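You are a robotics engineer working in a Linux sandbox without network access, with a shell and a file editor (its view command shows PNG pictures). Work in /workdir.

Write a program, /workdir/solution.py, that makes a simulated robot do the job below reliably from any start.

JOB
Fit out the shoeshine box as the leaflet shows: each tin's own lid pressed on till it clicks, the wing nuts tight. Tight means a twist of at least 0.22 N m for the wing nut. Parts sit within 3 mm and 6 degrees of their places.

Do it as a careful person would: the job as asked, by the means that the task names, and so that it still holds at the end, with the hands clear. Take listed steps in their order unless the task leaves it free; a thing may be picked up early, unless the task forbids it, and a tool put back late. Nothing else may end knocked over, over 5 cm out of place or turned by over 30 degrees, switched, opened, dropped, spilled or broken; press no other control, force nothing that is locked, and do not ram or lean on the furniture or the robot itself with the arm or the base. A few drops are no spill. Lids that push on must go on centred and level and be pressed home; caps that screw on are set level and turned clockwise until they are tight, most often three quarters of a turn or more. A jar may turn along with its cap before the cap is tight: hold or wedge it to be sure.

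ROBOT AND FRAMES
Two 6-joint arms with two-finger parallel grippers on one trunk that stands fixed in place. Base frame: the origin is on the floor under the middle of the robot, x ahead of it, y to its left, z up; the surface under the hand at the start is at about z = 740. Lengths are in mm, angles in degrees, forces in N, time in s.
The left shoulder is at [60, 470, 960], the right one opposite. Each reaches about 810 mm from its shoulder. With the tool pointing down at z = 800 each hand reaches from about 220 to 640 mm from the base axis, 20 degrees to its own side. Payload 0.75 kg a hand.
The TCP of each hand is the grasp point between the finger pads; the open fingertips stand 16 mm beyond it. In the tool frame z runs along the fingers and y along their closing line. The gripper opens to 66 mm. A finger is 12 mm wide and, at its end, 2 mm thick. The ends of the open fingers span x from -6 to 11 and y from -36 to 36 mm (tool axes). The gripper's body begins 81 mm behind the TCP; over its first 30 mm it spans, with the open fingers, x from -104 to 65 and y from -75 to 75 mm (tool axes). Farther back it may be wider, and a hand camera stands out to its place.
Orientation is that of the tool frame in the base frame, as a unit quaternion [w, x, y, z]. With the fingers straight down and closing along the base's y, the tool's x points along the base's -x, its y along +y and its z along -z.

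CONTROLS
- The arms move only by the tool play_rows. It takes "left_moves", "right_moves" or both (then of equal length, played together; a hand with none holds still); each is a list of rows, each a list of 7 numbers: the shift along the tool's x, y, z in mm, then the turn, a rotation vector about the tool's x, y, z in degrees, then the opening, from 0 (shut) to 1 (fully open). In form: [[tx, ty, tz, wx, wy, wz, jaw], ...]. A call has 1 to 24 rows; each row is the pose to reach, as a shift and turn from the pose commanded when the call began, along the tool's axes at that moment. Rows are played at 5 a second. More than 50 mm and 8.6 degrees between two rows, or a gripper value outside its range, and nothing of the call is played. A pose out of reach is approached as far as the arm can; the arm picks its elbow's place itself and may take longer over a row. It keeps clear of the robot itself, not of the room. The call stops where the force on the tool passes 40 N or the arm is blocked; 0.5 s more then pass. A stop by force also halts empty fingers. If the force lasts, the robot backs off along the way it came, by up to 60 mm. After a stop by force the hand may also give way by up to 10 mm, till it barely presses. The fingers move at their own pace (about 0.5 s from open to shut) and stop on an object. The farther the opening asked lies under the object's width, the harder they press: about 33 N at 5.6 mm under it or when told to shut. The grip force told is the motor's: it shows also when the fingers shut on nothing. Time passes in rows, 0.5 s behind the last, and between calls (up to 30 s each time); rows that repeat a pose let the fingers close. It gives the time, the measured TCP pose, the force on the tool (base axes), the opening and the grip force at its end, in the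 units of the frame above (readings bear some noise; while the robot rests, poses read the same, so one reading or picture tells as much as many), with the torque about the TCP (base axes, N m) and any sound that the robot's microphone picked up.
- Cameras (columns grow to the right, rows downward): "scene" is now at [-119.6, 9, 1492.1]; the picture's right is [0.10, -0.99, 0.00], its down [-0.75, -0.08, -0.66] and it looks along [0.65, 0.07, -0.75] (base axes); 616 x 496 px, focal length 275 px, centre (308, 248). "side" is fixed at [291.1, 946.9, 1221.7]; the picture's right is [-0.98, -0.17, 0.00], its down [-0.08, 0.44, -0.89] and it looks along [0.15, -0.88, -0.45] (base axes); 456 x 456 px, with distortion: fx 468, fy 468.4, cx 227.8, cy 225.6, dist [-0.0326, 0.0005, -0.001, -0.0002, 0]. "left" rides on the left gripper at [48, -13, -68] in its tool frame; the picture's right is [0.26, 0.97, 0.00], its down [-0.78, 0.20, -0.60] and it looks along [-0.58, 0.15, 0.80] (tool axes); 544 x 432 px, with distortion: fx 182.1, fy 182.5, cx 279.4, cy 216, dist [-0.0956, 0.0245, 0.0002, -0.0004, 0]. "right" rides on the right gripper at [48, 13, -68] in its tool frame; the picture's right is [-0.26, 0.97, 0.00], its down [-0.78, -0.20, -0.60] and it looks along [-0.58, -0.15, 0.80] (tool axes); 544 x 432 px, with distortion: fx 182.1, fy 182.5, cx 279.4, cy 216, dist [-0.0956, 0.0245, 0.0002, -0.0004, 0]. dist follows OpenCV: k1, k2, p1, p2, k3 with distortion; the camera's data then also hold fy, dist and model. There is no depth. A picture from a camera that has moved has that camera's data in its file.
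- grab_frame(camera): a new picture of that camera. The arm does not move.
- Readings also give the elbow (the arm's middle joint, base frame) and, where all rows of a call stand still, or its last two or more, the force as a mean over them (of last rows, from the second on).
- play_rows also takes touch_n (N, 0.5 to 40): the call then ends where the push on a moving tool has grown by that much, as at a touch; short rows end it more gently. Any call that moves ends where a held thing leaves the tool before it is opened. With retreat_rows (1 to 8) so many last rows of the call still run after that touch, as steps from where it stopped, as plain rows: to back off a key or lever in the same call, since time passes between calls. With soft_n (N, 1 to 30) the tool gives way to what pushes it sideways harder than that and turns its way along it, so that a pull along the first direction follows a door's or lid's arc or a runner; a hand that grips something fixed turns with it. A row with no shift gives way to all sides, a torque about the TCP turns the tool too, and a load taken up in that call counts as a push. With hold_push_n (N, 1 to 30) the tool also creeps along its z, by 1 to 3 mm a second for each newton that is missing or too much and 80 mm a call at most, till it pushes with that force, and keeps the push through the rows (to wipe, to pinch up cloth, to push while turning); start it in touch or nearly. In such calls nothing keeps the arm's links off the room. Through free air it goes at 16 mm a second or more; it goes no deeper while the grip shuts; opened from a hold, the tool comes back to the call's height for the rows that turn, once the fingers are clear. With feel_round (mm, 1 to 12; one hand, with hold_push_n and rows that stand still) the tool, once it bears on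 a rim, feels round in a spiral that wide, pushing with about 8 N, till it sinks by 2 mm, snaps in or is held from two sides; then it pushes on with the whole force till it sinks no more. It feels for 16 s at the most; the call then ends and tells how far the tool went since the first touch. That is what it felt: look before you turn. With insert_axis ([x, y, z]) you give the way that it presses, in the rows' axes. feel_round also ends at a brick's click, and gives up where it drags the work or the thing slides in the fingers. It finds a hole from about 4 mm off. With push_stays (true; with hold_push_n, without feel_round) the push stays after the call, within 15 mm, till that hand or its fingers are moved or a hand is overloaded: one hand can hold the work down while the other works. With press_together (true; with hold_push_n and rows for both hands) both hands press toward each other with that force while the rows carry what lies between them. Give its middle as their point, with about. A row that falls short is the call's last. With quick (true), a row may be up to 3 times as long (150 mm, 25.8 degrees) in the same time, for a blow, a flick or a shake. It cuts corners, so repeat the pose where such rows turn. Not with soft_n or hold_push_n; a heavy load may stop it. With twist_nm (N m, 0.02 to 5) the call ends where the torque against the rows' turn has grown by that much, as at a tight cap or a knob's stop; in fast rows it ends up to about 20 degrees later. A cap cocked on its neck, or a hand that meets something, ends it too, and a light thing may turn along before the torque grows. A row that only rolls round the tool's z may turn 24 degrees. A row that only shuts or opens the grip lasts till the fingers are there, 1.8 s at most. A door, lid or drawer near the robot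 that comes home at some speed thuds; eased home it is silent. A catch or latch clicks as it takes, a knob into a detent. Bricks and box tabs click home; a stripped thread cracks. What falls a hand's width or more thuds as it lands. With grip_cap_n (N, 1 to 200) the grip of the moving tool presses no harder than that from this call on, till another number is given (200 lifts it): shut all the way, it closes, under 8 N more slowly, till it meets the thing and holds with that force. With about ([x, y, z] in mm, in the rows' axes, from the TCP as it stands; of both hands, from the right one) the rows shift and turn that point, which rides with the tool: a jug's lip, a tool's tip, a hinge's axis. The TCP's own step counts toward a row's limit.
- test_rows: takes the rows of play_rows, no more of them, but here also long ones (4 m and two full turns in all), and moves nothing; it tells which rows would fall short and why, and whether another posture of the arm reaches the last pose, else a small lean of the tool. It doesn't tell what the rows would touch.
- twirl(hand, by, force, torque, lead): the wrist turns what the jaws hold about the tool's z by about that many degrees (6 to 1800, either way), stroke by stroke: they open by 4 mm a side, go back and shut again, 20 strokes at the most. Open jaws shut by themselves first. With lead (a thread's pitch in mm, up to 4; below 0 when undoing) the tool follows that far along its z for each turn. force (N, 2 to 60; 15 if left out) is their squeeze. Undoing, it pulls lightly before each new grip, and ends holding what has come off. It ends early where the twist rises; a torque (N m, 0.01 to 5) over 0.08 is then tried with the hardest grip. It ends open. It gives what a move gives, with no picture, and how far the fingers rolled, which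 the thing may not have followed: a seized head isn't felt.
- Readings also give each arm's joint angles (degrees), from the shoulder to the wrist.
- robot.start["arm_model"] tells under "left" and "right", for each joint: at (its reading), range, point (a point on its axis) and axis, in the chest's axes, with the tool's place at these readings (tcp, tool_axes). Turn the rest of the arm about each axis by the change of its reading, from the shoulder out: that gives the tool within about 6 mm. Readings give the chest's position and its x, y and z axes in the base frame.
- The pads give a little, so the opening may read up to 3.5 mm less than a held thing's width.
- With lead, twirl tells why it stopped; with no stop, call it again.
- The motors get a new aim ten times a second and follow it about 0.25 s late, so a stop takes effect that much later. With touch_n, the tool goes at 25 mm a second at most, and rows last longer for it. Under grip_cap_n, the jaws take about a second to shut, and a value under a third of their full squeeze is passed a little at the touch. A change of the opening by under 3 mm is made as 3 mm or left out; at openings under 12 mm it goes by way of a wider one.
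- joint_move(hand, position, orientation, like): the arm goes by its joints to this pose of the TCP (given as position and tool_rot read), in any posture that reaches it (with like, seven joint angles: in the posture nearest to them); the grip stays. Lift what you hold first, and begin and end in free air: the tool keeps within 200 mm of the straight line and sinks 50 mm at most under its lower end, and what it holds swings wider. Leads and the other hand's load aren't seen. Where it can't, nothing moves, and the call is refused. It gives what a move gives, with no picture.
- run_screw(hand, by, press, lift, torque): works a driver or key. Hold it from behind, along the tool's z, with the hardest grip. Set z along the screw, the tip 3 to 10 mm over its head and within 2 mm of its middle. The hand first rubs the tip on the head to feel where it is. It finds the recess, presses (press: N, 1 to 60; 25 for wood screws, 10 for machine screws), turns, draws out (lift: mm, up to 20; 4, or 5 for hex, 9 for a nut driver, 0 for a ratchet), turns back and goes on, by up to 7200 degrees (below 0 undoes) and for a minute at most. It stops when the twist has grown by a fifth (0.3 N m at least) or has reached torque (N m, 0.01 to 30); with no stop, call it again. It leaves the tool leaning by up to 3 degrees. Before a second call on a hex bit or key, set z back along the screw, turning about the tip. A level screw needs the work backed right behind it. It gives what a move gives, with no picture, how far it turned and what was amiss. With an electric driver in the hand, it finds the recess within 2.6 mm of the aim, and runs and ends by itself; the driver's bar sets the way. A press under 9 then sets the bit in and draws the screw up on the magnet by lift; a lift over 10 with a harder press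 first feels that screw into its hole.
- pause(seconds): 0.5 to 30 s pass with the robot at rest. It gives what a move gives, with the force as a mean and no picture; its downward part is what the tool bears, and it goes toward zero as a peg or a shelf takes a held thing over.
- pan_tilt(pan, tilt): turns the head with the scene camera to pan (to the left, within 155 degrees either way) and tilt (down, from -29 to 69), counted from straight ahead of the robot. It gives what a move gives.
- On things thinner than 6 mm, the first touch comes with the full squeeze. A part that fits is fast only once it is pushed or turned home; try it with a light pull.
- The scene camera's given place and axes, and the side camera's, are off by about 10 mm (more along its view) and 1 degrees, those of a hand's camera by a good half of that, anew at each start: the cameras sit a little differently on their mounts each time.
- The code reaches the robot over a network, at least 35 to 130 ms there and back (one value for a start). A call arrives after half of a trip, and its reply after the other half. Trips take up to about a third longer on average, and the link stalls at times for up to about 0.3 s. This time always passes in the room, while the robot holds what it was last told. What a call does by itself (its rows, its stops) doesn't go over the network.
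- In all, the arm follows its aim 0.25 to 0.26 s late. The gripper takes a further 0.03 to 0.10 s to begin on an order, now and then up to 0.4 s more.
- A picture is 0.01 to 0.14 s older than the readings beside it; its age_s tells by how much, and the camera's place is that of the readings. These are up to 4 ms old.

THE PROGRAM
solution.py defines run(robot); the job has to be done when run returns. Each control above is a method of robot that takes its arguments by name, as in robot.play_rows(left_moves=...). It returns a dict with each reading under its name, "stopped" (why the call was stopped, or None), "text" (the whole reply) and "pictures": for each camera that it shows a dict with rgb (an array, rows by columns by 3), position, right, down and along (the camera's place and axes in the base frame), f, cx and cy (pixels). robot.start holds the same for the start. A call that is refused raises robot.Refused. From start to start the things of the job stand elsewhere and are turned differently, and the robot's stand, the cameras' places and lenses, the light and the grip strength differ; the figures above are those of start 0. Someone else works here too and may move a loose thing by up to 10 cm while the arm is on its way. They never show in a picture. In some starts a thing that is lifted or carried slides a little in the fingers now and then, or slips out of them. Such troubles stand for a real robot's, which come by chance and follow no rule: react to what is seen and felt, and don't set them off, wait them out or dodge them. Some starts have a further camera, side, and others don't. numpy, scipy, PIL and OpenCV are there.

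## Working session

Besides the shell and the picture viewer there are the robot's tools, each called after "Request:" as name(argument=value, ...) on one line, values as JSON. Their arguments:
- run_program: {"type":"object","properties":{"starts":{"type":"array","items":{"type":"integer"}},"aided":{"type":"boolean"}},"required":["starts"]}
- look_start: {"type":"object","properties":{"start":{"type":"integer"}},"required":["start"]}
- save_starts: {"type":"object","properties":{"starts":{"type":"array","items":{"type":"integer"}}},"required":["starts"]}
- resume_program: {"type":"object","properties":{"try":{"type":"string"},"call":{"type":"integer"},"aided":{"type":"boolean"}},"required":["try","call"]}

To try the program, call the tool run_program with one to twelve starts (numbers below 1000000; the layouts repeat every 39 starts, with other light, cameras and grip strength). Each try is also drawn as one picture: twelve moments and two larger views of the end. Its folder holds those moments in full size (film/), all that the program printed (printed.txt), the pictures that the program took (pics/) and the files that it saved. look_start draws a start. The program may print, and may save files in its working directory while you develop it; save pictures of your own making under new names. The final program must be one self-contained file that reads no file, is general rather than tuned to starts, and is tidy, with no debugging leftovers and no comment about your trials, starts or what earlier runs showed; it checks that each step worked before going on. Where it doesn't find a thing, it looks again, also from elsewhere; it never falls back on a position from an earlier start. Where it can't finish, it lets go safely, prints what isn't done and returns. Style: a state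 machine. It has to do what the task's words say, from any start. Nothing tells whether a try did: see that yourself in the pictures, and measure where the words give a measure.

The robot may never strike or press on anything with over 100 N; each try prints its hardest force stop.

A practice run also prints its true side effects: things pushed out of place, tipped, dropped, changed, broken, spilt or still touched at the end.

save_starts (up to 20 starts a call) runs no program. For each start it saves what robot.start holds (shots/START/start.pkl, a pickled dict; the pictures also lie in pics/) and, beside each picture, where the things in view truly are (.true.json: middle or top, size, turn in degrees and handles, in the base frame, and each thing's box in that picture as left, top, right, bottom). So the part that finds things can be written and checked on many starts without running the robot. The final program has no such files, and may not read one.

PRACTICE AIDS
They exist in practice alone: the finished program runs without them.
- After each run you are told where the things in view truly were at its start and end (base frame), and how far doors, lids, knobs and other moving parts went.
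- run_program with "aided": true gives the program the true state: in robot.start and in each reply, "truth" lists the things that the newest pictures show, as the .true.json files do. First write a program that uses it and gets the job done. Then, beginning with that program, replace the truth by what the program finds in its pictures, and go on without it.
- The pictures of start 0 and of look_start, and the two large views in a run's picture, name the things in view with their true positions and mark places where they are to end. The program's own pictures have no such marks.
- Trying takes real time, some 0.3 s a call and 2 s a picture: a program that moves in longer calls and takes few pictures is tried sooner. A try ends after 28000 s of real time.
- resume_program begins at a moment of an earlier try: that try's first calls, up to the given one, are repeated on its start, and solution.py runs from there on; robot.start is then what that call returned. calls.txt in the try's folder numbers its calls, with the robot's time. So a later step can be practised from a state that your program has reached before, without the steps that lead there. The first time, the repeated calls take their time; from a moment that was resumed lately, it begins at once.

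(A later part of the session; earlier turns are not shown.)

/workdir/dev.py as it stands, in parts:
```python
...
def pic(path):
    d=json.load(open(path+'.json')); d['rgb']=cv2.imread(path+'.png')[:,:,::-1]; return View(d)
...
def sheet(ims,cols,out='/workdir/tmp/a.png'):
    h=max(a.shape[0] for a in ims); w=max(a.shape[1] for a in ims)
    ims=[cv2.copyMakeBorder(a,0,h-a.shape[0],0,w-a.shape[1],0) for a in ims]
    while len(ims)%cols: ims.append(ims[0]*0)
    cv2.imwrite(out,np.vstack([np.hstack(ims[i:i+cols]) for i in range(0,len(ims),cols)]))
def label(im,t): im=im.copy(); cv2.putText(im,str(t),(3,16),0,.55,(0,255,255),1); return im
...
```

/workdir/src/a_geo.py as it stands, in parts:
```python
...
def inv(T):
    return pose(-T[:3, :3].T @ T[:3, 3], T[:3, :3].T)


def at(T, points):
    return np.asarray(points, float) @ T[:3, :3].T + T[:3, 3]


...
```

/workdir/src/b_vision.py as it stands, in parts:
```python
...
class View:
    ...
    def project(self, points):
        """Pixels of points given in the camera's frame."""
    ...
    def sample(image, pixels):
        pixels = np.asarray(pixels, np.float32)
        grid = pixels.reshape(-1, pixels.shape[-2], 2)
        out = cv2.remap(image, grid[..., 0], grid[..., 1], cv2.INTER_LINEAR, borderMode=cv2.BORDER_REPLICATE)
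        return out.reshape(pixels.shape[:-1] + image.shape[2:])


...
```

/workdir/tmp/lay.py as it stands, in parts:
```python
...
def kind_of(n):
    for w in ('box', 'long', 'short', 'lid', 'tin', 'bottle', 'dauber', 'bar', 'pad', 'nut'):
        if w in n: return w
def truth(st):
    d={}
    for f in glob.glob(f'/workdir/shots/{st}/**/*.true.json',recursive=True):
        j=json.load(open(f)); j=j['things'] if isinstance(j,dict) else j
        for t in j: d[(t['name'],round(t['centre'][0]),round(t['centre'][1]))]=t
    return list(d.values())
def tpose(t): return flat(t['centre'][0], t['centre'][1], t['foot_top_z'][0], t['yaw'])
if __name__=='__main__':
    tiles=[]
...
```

```bash
cd /workdir
cat > tmp/w1.py <<'E'
from dev import *
from lay import *
def rect(v,T=None,z=740,res=2.0,x0=150,x1=950,y0=-750,y1=750):
    X,Y=np.meshgrid(np.arange(x1,x0,-res),np.arange(y1,y0,-res),indexing='ij')
    px=v.project(at(inv(v.read if T is None else T),np.stack([X,Y,np.full_like(X,z)],-1)))
    return v.sample(v.rgb,px)
if __name__=='__main__':
    ims=[]
    for st in (40,43,45,46,48,50):
        v=pic(f'runs/008_start{st}/pics/005_scene'); im=rect(v,res=1.7).astype(np.uint8)[:,:,::-1].copy()
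        for x in range(200,950,100): cv2.putText(im,str(x),(0,int((950-x)/1.7)+4),0,.4,(0,255,255))
        for y in range(-600,700,200): cv2.putText(im,str(y),(int((750-y)/1.7)-12,im.shape[0]-3),0,.4,(0,255,255))
        ims.append(label(im,st%39))
    sheet(ims,2)
    for st in range(39):
        d={kind_of(t['name']):t for t in truth(st)}
        print(st,'bar',d['bar']['centre'][:2],'pad',d['pad']['centre'],d['pad']['yaw'],d['pad']['tilt'],d['pad']['foot_top_z'],end=' | ' if st%2==0 else '\n')
E
./py tmp/w1.py | sed 's/\.0//g'
```

```text
0 bar [301, -47] pad [395, -450, 760] 0 0 [748, 773] | 1 bar [355, 0] pad [458, -391, 760] -3 0 [748, 773]
2 bar [326, 41] pad [462, -400, 760] 0 0 [748, 773] | 3 bar [288, 101] pad [371, -400, 758] 124 21 [728, 789]
4 bar [405, 0] pad [546, -509, 756] -84 5 [736, 776] | 5 bar [312, 65] pad [520, -443, 753] 153 0 [740, 765]
6 bar [277, -80] pad [622, -538, 756] -49 5 [737, 775] | 7 bar [297, 34] pad [583, -376, 759] -86 8 [736, 783]
8 bar [286, 16] pad [374, -360, 760] 3 0 [748, 773] | 9 bar [308, 37] pad [659, -309, 753] -105 0 [740, 765]
10 bar [381, 88] pad [439, -375, 760] 141 0 [748, 773] | 11 bar [301, 226] pad [383, -412, 756] 50 6 [736, 777]
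12 bar [355, 0] pad [454, -403, 760] -1 0 [748, 773] | 13 bar [345, 5] pad [345, -328, 753] 70 26 [729, 776]
14 bar [359, -3] pad [605, -484, 756] 74 5 [737, 776] | 15 bar [297, 81] pad [458, -436, 753] 9 0 [740, 765]
16 bar [285, 21] pad [710, -412, 753] -72 0 [740, 765] | 17 bar [306, 64] pad [339, -428, 756] -103 5 [737, 775]
18 bar [355, 0] pad [395, -461, 754] 165 29 [729, 778] | 19 bar [281, 48] pad [477, -456, 753] -41 0 [740, 765]
20 bar [355, 50] pad [579, -454, 756] 116 5 [737, 776] | 21 bar [346, 37] pad [399, -441, 756] -137 5 [737, 776]
22 bar [306, 102] pad [668, -329, 753] 81 0 [740, 765] | 23 bar [311, 25] pad [404, -391, 760] -5 0 [748, 773]
24 bar [377, -17] pad [491, -386, 760] -1 0 [748, 773] | 25 bar [324, -17] pad [448, -382, 760] 0 0 [748, 773]
26 bar [365, 5] pad [458, -391, 760] 4 0 [748, 773] | 27 bar [319, -23] pad [653, -396, 753] 80 0 [740, 765]
28 bar [292, 54] pad [395, -350, 760] 0 0 [748, 773] | 29 bar [293, 31] pad [371, -445, 753] 11 0 [740, 765]
30 bar [341, -49] pad [345, -437, 760] 1 0 [748, 773] | 31 bar [305, 126] pad [263, -310, 753] 94 0 [740, 765]
32 bar [355, 0] pad [598, -480, 752] -9 25 [729, 776] | 33 bar [328, 27] pad [720, -361, 753] 112 0 [740, 765]
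34 bar [293, 38] pad [639, -374, 752] 98 25 [729, 776] | 35 bar [310, 46] pad [399, -433, 753] -5 0 [740, 765]
36 bar [285, -14] pad [395, -400, 760] 0 0 [748, 773] | 37 bar [323, 71] pad [514, -473, 753] 45 0 [740, 765]
38 bar [297, -73] pad [453, -184, 753] -171 0 [740, 765] | 
```

View /workdir/tmp/a.png

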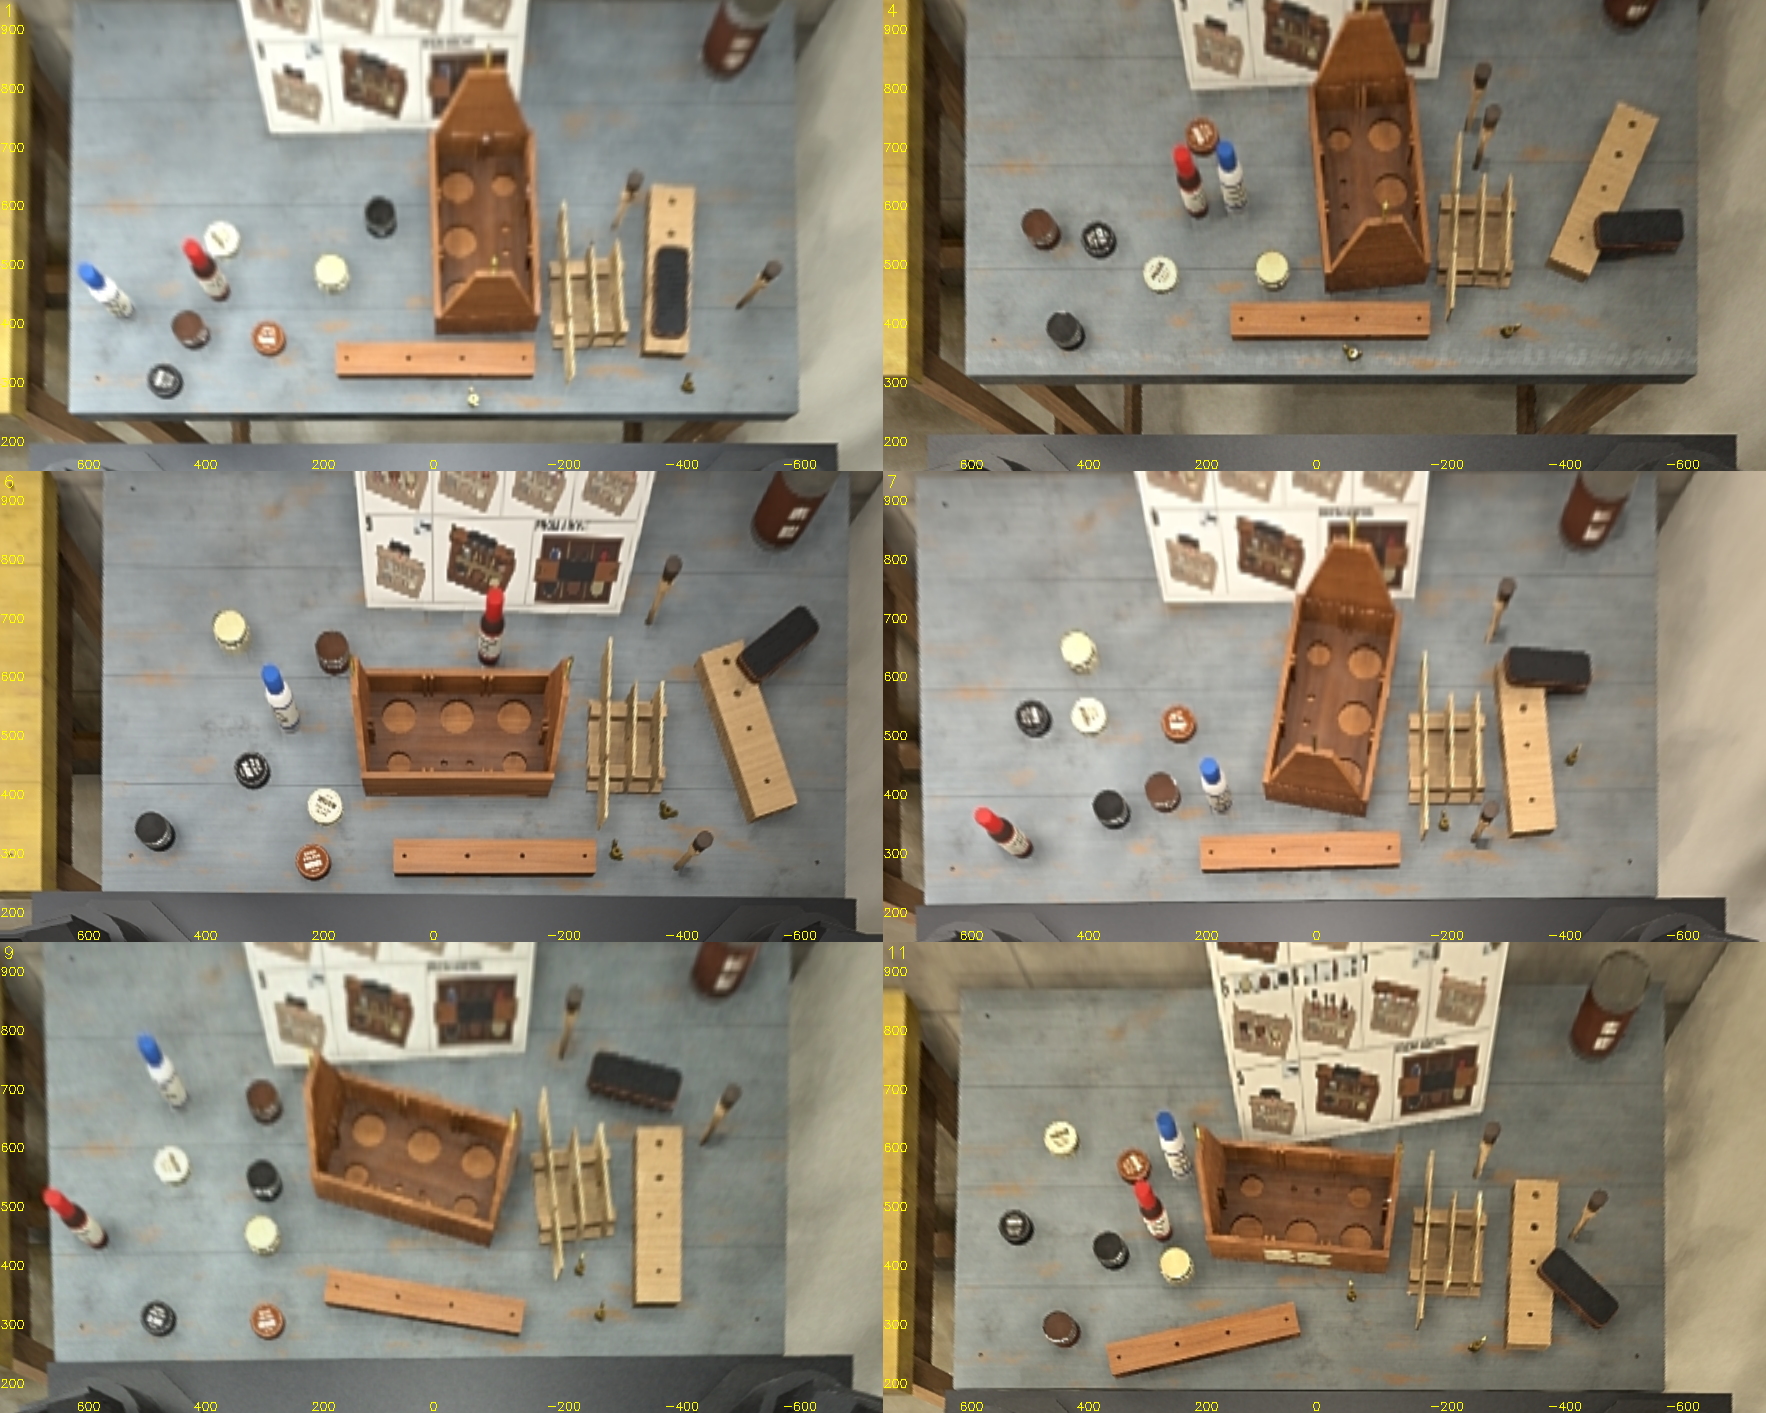

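```bash
cd /workdir && ls -la . src exp && wc -l src/*.py exp/*.py
```

```text
.:
total 124
drwxr-xr-x 10 agent agent  4096 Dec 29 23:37 .
drwxr-xr-x 22 root  root   4096 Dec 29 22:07 ..
drwxr-xr-x  2 agent agent  4096 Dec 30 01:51 __pycache__
-rwxr-xr-x  1 agent agent   161 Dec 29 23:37 build.sh
-rw-r--r--  1 agent agent  4251 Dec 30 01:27 dev.py
drwxr-xr-x  2 agent agent  4096 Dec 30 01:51 exp
drwxr-xr-x  2 agent agent  4096 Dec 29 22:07 pics
-rwxr-xr-x  1 agent agent   114 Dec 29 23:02 py
drwxr-xr-x 40 agent agent  4096 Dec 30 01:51 runs
drwxr-xr-x 41 agent agent  4096 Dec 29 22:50 shots
-rw-r--r--  1 agent agent 60172 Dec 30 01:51 solution.py
drwxr-xr-x  2 agent agent  4096 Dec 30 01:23 src
drwxr-xr-x  3 agent agent  4096 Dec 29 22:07 start0
drwxr-xr-x  2 agent agent  4096 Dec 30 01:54 tmp

exp:
total 72
drwxr-xr-x  2 agent agent 4096 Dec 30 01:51 .
drwxr-xr-x 10 agent agent 4096 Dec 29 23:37 ..
-rw-r--r--  1 agent agent 1571 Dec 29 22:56 e1.py
-rw-r--r--  1 agent agent 1505 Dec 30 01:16 e10.py
-rw-r--r--  1 agent agent 1488 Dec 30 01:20 e11.py
-rw-r--r--  1 agent agent 1675 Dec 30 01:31 e12.py
-rw-r--r--  1 agent agent 2111 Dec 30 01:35 e13.py
-rw-r--r--  1 agent agent 1015 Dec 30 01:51 e14.py
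-rw-r--r--  1 agent agent 1399 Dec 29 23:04 e2.py
-rw-r--r--  1 agent agent  662 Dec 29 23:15 e3.py
-rw-r--r--  1 agent agent 1723 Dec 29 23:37 e4.py
-rw-r--r--  1 agent agent  857 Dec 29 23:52 e5.py
-rw-r--r--  1 agent agent  729 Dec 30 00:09 e6.py
-rw-r--r--  1 agent agent 1238 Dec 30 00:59 e7.py
-rw-r--r--  1 agent agent 2414 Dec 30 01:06 e8.py
-rw-r--r--  1 agent agent 2094 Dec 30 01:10 e9.py
-rw-r--r--  1 agent agent 2063 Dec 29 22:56 lib0.py
-rw-r--r--  1 agent agent 3116 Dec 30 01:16 lib1.py

src:
total 80
drwxr-xr-x  2 agent agent  4096 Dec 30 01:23 .
drwxr-xr-x 10 agent agent  4096 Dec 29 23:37 ..
-rw-r--r--  1 agent agent  4560 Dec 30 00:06 a_geo.py
-rw-r--r--  1 agent agent 15029 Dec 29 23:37 b_vision.py
-rw-r--r--  1 agent agent  2810 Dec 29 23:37 c_filter.py
-rw-r--r--  1 agent agent  8691 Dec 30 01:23 d_shapes.py
-rw-r--r--  1 agent agent 12336 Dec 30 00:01 e_cell.py
-rw-r--r--  1 agent agent  9126 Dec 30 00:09 f_plan.py
-rw-r--r--  1 agent agent  3489 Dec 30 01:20 z_dev.py
  161 src/a_geo.py
  301 src/b_vision.py
   82 src/c_filter.py
  223 src/d_shapes.py
  275 src/e_cell.py
  179 src/f_plan.py
   70 src/z_dev.py
   22 exp/e1.py
   23 exp/e10.py
   19 exp/e11.py
   28 exp/e12.py
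   30 exp/e13.py
   12 exp/e14.py
   37 exp/e2.py
    9 exp/e3.py
   32 exp/e4.py
   19 exp/e5.py
   11 exp/e6.py
   20 exp/e7.py
   38 exp/e8.py
   31 exp/e9.py
   42 exp/lib0.py
   52 exp/lib1.py
 1716 total
```

```bash
cd /workdir && cat src/a_geo.py src/b_vision.py
```

```text
import collections
import functools
import math

import cv2
import numpy as np
from scipy.spatial import ConvexHull
from scipy.spatial.transform import Rotation

# ---------------------------------------------------------------- rigid motions

EX, EY, EZ = np.eye(3)
DOWN = np.diag([-1.0, 1.0, -1.0])


def vec(*values):
    return np.array(values, float)


def norm(v):
    return float(np.linalg.norm(v))


def unit(v):
    return np.asarray(v, float) / max(norm(v), 1e-12)


def wrap(angle, period=360.0):
    return (angle + period / 2) % period - period / 2


def rx(angle):
    c, s = math.cos(math.radians(angle)), math.sin(math.radians(angle))
    return np.array([[1, 0, 0], [0, c, -s], [0, s, c]])


def ry(angle):
    c, s = math.cos(math.radians(angle)), math.sin(math.radians(angle))
    return np.array([[c, 0, s], [0, 1, 0], [-s, 0, c]])


def rz(angle):
    c, s = math.cos(math.radians(angle)), math.sin(math.radians(angle))
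    return np.array([[c, -s, 0], [s, c, 0], [0, 0, 1]])


def turn(rotvec):
    """The matrix of a rotation vector given in degrees."""
    return cv2.Rodrigues(np.radians(np.asarray(rotvec, float)))[0]


def rotvec(R):
    """The rotation vector of a matrix, in degrees."""
    return Rotation.from_matrix(R[:3, :3]).as_rotvec(degrees=True)


def pose(p=(0, 0, 0), R=None):
    T = np.eye(4)
    T[:3, 3] = p
    if R is not None:
        T[:3, :3] = R
    return T


def flat(x, y, z, yaw=0.0):
    return pose((x, y, z), rz(yaw))


def inv(T):
    return pose(-T[:3, :3].T @ T[:3, 3], T[:3, :3].T)


def at(T, points):
    return np.asarray(points, float) @ T[:3, :3].T + T[:3, 3]


def shifted(T, by):
    return pose(T[:3, 3] + by, T[:3, :3])


def raised(T, height):
    return shifted(T, EZ * height)


def yaw_of(T):
    return math.degrees(math.atan2(T[1, 0], T[0, 0]))


def tilt_of(T):
    return math.degrees(math.acos(min(1.0, max(-1.0, T[2, 2]))))


def step(d):
    """The small motion (shift in mm, turn in degrees) as a pose."""
    return pose(d[:3], turn(d[3:]))


def unstep(T):
    return np.r_[T[:3, 3], rotvec(T)]


def blend(A, B, share):
    return A @ step(unstep(inv(A) @ B) * share)


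def skew(v):
    return np.array([[0, -v[2], v[1]], [v[2], 0, -v[0]], [-v[1], v[0], 0]])


# ---------------------------------------------------------------- arm kinematics

SIDE = {"left": -1.0, "right": 1.0}
SHOULDER = {"left": vec(60, 470, 960), "right": vec(60, -470, 960)}
UPPER_ARM, ELBOW_BEND, FOREARM, HAND = 305.85, 11.23, 300.0, 199.7
FLANGE = np.array([[0.0, 0, 1], [0, 1, 0], [-1, 0, 0]])
JOINT_LOW = vec(-172, -100, 31, -120, 8, -172)
JOINT_HIGH = vec(172, 68, 165, 120, 122, 172)


def arm_chain(hand, q):
    """Tool pose, joint points and joint axes at the six joint angles q."""
    s = SIDE[hand]
    base = rz(s * q[0])
    elbow = SHOULDER[hand] + base @ ry(q[1] + ELBOW_BEND) @ EZ * UPPER_ARM
    fore = base @ ry(q[1] + q[2] - 90)
    wrist = elbow + fore[:, 0] * FOREARM
    rolled = fore @ rx(s * q[3])
    bent = rolled @ ry(q[4])
    tool = pose(wrist + bent[:, 0] * HAND, bent @ rx(s * q[5]) @ FLANGE)
    points = np.array([SHOULDER[hand], SHOULDER[hand], elbow, wrist, wrist, wrist])
    axes = np.array([s * EZ, base[:, 1], base[:, 1], s * fore[:, 0], rolled[:, 1], s * bent[:, 0]])
    return tool, points, axes


def forward(hand, q):
    return arm_chain(hand, q)[0]


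def jacobian(hand, q):
    """Shift (mm) and turn (degrees) of the tool, in base axes, for a degree of each joint."""
    tool, points, axes = arm_chain(hand, q)
    return np.vstack([np.cross(axes, tool[:3, 3] - points).T * math.pi / 180, axes.T])


def joints_for(hand, T):
    """Joint angles (elbow up, wrist bent down) for a tool pose; None beyond the arm's length."""
    s = SIDE[hand]
    w = T[:3, 3] - T[:3, 2] * HAND - SHOULDER[hand]
    length = norm(w)
    if not 60 < length < UPPER_ARM + FOREARM:
        return None
    heading = math.degrees(math.atan2(w[1], w[0]))
    bend = math.degrees(math.acos((length ** 2 - UPPER_ARM ** 2 - FOREARM ** 2) / (2 * UPPER_ARM * FOREARM)))
    lift = math.degrees(math.acos((length ** 2 + UPPER_ARM ** 2 - FOREARM ** 2) / (2 * UPPER_ARM * length)))
    q1 = math.degrees(math.atan2(math.hypot(w[0], w[1]), w[2])) - lift - ELBOW_BEND
    q2 = bend + ELBOW_BEND
    M = (rz(heading) @ ry(q1 + q2 - 90)).T @ T[:3, :3] @ FLANGE.T
    q4 = math.degrees(math.acos(min(1.0, max(-1.0, M[0, 0]))))
    q3 = math.degrees(math.atan2(M[1, 0], -M[2, 0]))
    q5 = math.degrees(math.atan2(M[0, 1], M[0, 2]))
    return vec(s * heading, q1, q2, s * q3, q4, s * q5)
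# ---------------------------------------------------------------- pictures and edge models


class View:
    """One picture with its lens and the camera's place as it was read."""

    def __init__(self, picture):
        self.rgb = np.asarray(picture["rgb"], np.float32)
        self.height, self.width = self.rgb.shape[:2]
        self.focal = vec(picture["f"], picture.get("fy", picture["f"]))
        self.centre = vec(picture["cx"], picture["cy"]) + PIXEL_ORIGIN
        self.dist = np.asarray(picture.get("dist", np.zeros(5)), float)
        axes = np.column_stack([picture["right"], picture["down"], picture["along"]])
        self.read = pose(picture["position"], Rotation.from_matrix(axes).as_matrix())
        self.tone = cv2.GaussianBlur(self.rgb / 255, (0, 0), 0.6)

    def project(self, points):
        """Pixels of points given in the camera's frame."""
        points = np.asarray(points, float)
        depth = np.maximum(points[..., 2], 1e-3)
        x, y = np.clip(points[..., 0] / depth, -4, 4), np.clip(points[..., 1] / depth, -4, 4)
        k1, k2, p1, p2, k3 = self.dist
        r2 = x * x + y * y
        radial = 1 + r2 * (k1 + r2 * (k2 + r2 * k3))
        u = x * radial + 2 * p1 * x * y + p2 * (r2 + 2 * x * x)
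        v = y * radial + p1 * (r2 + 2 * y * y) + 2 * p2 * x * y
        return np.stack([u, v], -1) * self.focal + self.centre

    def rays(self, pixels):
        """Directions, in the camera's frame, that pixels look along."""
        pixels = np.asarray(pixels, float)
        xy = (pixels - self.centre) / self.focal
        for _ in range(25):
            ray = np.concatenate([xy, np.ones_like(xy[..., :1])], -1)
            xy = xy + 0.6 * (pixels - self.project(ray)) / self.focal
        return np.concatenate([xy, np.ones_like(xy[..., :1])], -1)

    def inside(self, pixels, margin=2.0):
        u, v = pixels[..., 0], pixels[..., 1]
        return (u > margin) & (v > margin) & (u < self.width - 1 - margin) & (v < self.height - 1 - margin)

    @staticmethod
    def sample(image, pixels):
        pixels = np.asarray(pixels, np.float32)
        grid = pixels.reshape(-1, pixels.shape[-2], 2)
        out = cv2.remap(image, grid[..., 0], grid[..., 1], cv2.INTER_LINEAR, borderMode=cv2.BORDER_REPLICATE)
        return out.reshape(pixels.shape[:-1] + image.shape[2:])


PIXEL_ORIGIN = -0.5


def circle(radius, z, centre=(0, 0), count=16):
    a = np.arange(count) * 2 * math.pi / count
    return np.column_stack([centre[0] + radius * np.cos(a), centre[1] + radius * np.sin(a), np.full(count, z)])


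def corners(xs, ys, zs):
    return np.array([[x, y, z] for x in xs for y in ys for z in zs], float)


def hull_planes(points):
    planes = ConvexHull(points).equations
    return planes[np.unique(np.round(planes, 3) + 0.0, axis=0, return_index=True)[1]]


def hull_probes(points, spacing):
    """Points along the edges of a convex solid."""
    hull = ConvexHull(points)
    edges = np.unique(np.sort(hull.simplices[:, [0, 1, 1, 2, 2, 0]].reshape(-1, 2), axis=1), axis=0)
    return np.vstack([np.linspace(points[a], points[b], 2 + int(norm(points[a] - points[b]) / spacing))
                      for a, b in edges])


class Shape:
    """A rigid thing: short pieces of its edges, and convex solids that hide what lies behind."""

    def __init__(self):
        self.rows, self.cones, self.solids, self.wells = [], [], [], []

    def line(self, a, b, weight=1.0, spacing=7.0):
        a, b = np.asarray(a, float), np.asarray(b, float)
        count = max(1, round(norm(b - a) / spacing))
        for k in range(count):
            self.rows.append(np.r_[a + (b - a) * (k + 0.5) / count, (b - a) * 0.4 / count, weight])

    def outline(self, points, weight=1.0, spacing=7.0):
        for a, b in zip(points, np.roll(points, -1, axis=0)):
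            self.line(a, b, weight, spacing)

    def ring(self, radius, z, centre=(0, 0), weight=1.0):
        count = int(np.clip(round(radius * 1.3), 12, 36))
        for p in circle(radius, z, centre, count):
            tangent = vec(centre[1] - p[1], p[0] - centre[0], 0) * 0.7 * math.pi / count
            self.rows.append(np.r_[p, tangent, weight])

    def well(self, radius, top, bottom, centre, weight=1.0):
        """A round hole: its rim, and the edge of its floor as far as the rim shows it."""
        self.ring(radius, top, centre, weight)
        first = len(self.rows)
        self.ring(radius, bottom, centre, weight)
        self.wells.append((first, len(self.rows), vec(*centre), radius, top))

    def solid(self, points):
        self.solids.append(np.asarray(points, float))

    def cone(self, r0, z0, r1, z1, centre=(0, 0), weight=1.0):
        self.solid(np.vstack([circle(r0, z0, centre), circle(r1, z1, centre)]))
        if weight:
            self.cones.append((vec(*centre), r0, z0, r1, z1, weight))

    def block(self, xs, ys, zs, top=1.0, sides=1.0, foot=1.0, spacing=7.0):
        self.solid(corners(xs, ys, zs))
        rim = [(xs[0], ys[0]), (xs[1], ys[0]), (xs[1], ys[1]), (xs[0], ys[1])]
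        for z, weight in ((zs[1], top), (zs[0], foot)):
            if weight:
                self.outline([(x, y, z) for x, y in rim], weight, spacing)
        for x, y in rim if sides else []:
            self.line((x, y, zs[0]), (x, y, zs[1]), sides, spacing)

    def done(self, spacing=8.0):
        self.rows = np.array(self.rows).reshape(-1, 7)
        planes = [hull_planes(s) for s in self.solids]
        self.starts = np.cumsum([0] + [len(p) for p in planes[:-1]])
        self.planes = np.vstack(planes)
        self.points = np.vstack(self.solids)
        self.probes = np.vstack([hull_probes(s, spacing) for s in self.solids])
        self.probes = self.probes[np.unique(np.rint(self.probes * 2.5 / spacing), axis=0, return_index=True)[1]]
        self.low, self.high = self.points.min(0), self.points.max(0)
        self.middle, self.radius = (self.low + self.high) / 2, norm(self.high - self.low) / 2
        return self

    def distance(self, points, enough):
        """The least distance of points (in the shape's frame) from its solids, up to enough."""
        points = points[((points > self.low - enough) & (points < self.high + enough)).all(1)]
        if not len(points):
            return enough
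        over = np.maximum.reduceat(points @ self.planes[:, :3].T + self.planes[:, 3], self.starts, 1)
        return min(enough, float(over.min()))

    def hides(self, eye, points, grow=-0.25):
        """Which points lie behind or in this shape, seen from eye (both in its frame)."""
        near = (self.planes[:, :3] @ eye + self.planes[:, 3] - grow).astype(np.float32)
        far = (points @ self.planes[:, :3].T + self.planes[:, 3] - grow).astype(np.float32)
        cross = near / np.where(np.abs(near - far) < 1e-6, 1e-6, near - far)
        enter = np.where(near > 0, np.where(far > 0, 2, cross), 0)
        leave = np.where((near <= 0) & (far > 0), cross, 1)
        return (np.maximum.reduceat(enter, self.starts, 1) < np.minimum.reduceat(leave, self.starts, 1)).any(1)

    def pieces(self, eye):
        """Edge pieces (middle, half length, weight) seen from eye, and whether the shape itself shows them."""
        rows = [self.rows]
        for centre, r0, z0, r1, z1, weight in self.cones:
            off = eye[:2] - centre
            at_eye = r0 + (r1 - r0) * (eye[2] - z0) / (z1 - z0)
            spread = math.acos(np.clip(at_eye / max(norm(off), 1e-6), -1, 1))
            count = max(1, round(abs(z1 - z0) / 5))
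            share = (np.arange(count)[:, None] + 0.5) / count
            for side in (-1, 1):
                a = math.atan2(off[1], off[0]) + side * spread
                low, high = (np.r_[centre + r * vec(math.cos(a), math.sin(a)), z] for r, z in ((r0, z0), (r1, z1)))
                shown = weight * (abs(at_eye) < 0.9 * norm(off))
                rest = np.tile(np.r_[(high - low) * 0.4 / count, shown], (count, 1))
                rows.append(np.hstack([low + (high - low) * share, rest]))
        rows = np.vstack(rows)
        shown = (rows[:, 6] > 0) & ~self.hides(eye, rows[:, :3])
        for first, last, centre, radius, top in self.wells:
            p = rows[first:last, :3]
            through = p + (eye - p) * ((top - p[:, 2:]) / (eye[2] - p[:, 2:]))
            shown[first:last] &= np.linalg.norm(through[:, :2] - centre, axis=1) < radius - 1.0
        return rows, shown


def gap_between(a, A, b, B, enough):
    """The clearance between shape a at pose A and shape b at pose B, up to enough."""
    if norm(at(A, a.middle) - at(B, b.middle)) > a.radius + b.radius + enough:
        return enough
    T = inv(B) @ A
    return min(b.distance(at(T, a.probes), enough), a.distance(at(inv(T), b.probes), enough))


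def seen_pieces(view, shape, T, screens=()):
    """The pieces of a shape at pose T (camera's frame) that no screen (shape, pose, margin) hides."""
    rows, shown = shape.pieces(inv(T)[:3, 3])
    points = at(T, rows[:, :3])
    shown &= (points[:, 2] > 12) & view.inside(view.project(points), 3)
    for screen, place, margin in screens:
        index = np.flatnonzero(shown)
        if len(index):
            back = inv(place)
            shown[index] = ~screen.hides(back[:3, 3], at(back, points[index]), margin)
    return rows[shown], np.flatnonzero(shown)


class Edges:
    """The picture's edges found across the pieces of a shape, and how the pieces move with its pose."""

    def __init__(self, view, rows, T, reach):
        middle, half = at(T, rows[:, :3]), rows[:, 3:6] @ T[:3, :3].T
        self.pixels = view.project(middle)
        along = (view.project(middle + half) - view.project(middle - half)) / 2
        length = np.maximum(np.linalg.norm(along, axis=1), 1e-6)
        self.normals = along[:, ::-1] * vec(1, -1) / length[:, None]
        self.weights = rows[:, 6] * np.minimum(length / 2.0, 1.0)
        self.slopes = np.column_stack([((view.project(middle + 0.01 * axis) - self.pixels) * self.normals).sum(1) / 0.01
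                                       for axis in T[:3, :3].T])
        self.jacobian = np.hstack([self.slopes, np.cross(rows[:, :3], self.slopes) * math.pi / 180])
        offsets = np.arange(-reach - 1.5, reach + 1.6, 0.5)
        spots = self.pixels[:, None] + along[:, None] * np.linspace(-1, 1, 4)[:, None]
        profile = view.sample(view.tone, spots[:, :, None] + self.normals[:, None, None] * offsets[:, None]).mean(1)
        strength = np.linalg.norm(profile[:, 2:] - profile[:, :-2], axis=2)
        before, here, after = strength[:, :-2], strength[:, 1:-1], strength[:, 2:]
        peak = np.where((here > before) & (here >= after), here, 0)
        best = np.argsort(-peak, axis=1)[:, :int(np.clip(reach, 3, 9))]
        fine = 0.25 * (after - before) / np.maximum(2 * here - before - after, 1e-6)
        self.offsets = np.take_along_axis(offsets[2:-2] + fine, best, 1)
        self.contrast = np.take_along_axis(peak / (profile[:, 2:-2].mean(2) + 0.1), best, 1)
        self.strength = self.contrast ** 2 / (self.contrast ** 2 + FAINT_EDGE ** 2)

    def support(self, moves, blur):
        """How well the pieces lie on edges after each of these small motions."""
        grid = np.arange(-60, 60.01, 0.5)
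        table = (self.strength[:, :, None] * np.exp(-0.5 * ((grid - self.offsets[:, :, None]) / blur) ** 2)).max(1)
        index = np.clip(np.rint(moves @ self.jacobian.T * 2).astype(np.int32) + 120, 0, 240)
        return table.astype(np.float32)[np.arange(len(table)), index] @ self.weights

    def nearest(self, move, blur):
        """For each piece the offset of the edge it belongs to, and the trust in that."""
        like = self.strength * np.exp(-0.5 * ((self.offsets - (self.jacobian @ move)[:, None]) / blur) ** 2)
        total = like.sum(1) + 1e-9
        return (like * self.offsets).sum(1) / total, np.minimum(like.max(1) * 1.0, 1.0)


FAINT_EDGE = 0.035
EDGE_NOISE = 0.7
RANDOM = np.random.default_rng(0)


class Fit:
    """A shape's pose in a camera's frame, what the picture tells about it, and the share of edges found."""

    def __init__(self, T, information, gradient, score, amount):
        self.T, self.information, self.gradient, self.score, self.amount = T, information, gradient, score, amount


def search_moves(edges, spread, start, reach):
    """Draw motions from the prior and narrow down on the few that lay the pieces on edges best."""
    root = np.linalg.cholesky(spread)
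    values, axes = np.linalg.eigh((edges.jacobian @ root).T @ (edges.jacobian @ root) / len(edges.weights))
    visible = np.sqrt(np.maximum(values, 1e-9))
    draws = RANDOM.normal(size=(4000, 6)) * np.minimum(1.2, visible)
    blur = max(1.0, reach / 6)
    while True:
        merit = edges.support(start + draws @ (root @ axes).T, blur) / edges.weights.sum()
        merit = merit - 0.004 * (draws ** 2).sum(1)
        kept = draws[np.argsort(-merit)[:60]]
        if blur <= 0.9:
            break
        jitter = np.minimum(0.5 * blur / visible, 0.4 * np.minimum(1, visible))
        draws = np.vstack([kept, np.repeat(kept, 25, 0) + RANDOM.normal(size=(1500, 6)) * jitter])
        blur *= 0.7
    return start + root @ axes @ kept[0]


def settle_shape(view, shape, T, T0, prior, screens):
    """Draw a shape from T onto the nearest edges."""
    for blurs in ((2.0, 1.5, 1.2), (1.2, 1.0, 0.8), (0.8, 0.7, 0.7)):
        rows = seen_pieces(view, shape, T, screens)[0]
        if len(rows) < 6:
            return None
        edges, move, off = Edges(view, rows, T, 5), np.zeros(6), unstep(inv(T0) @ T)
        for blur in blurs:
            offset, trust = edges.nearest(move, blur)
            weighted = edges.jacobian * (trust * edges.weights / EDGE_NOISE ** 2)[:, None]
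            information, gradient = weighted.T @ edges.jacobian, weighted.T @ offset
            move = np.linalg.solve(information + prior, gradient - prior @ off)
        T = T @ step(move)
    amount = float(edges.weights.sum()) + 1e-6
    return Fit(T, information, gradient - information @ move, float(trust @ edges.weights) / amount, amount)


def fit_shape(view, shape, T0, spread, screens=(), good=0.7):
    """Lay a shape on the picture's edges, from the pose T0 with the covariance spread (shape's frame)."""
    T, prior, best = T0, np.linalg.inv(spread), None
    for _ in range(3):
        rows = seen_pieces(view, shape, T, screens)[0]
        if len(rows) < 6:
            break
        rows = rows[np.sort(RANDOM.permutation(len(rows))[:300])]
        slopes = Edges(view, rows, T, 1).jacobian
        typical = np.percentile(np.sqrt(((slopes @ spread) * slopes).sum(1)), 80)
        if typical > 1.0:
            reach = min(45, math.ceil(3 * typical) + 2)
            T = T @ step(search_moves(Edges(view, rows, T, reach), spread, -unstep(inv(T0) @ T), reach))
        fit = settle_shape(view, shape, T, T0, prior, screens)
        if fit and (best is None or fit.score > best.score):
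            best = fit
        if not fit or best.score > good or typical < 4.0:
            break
        T = fit.T
    return best
```

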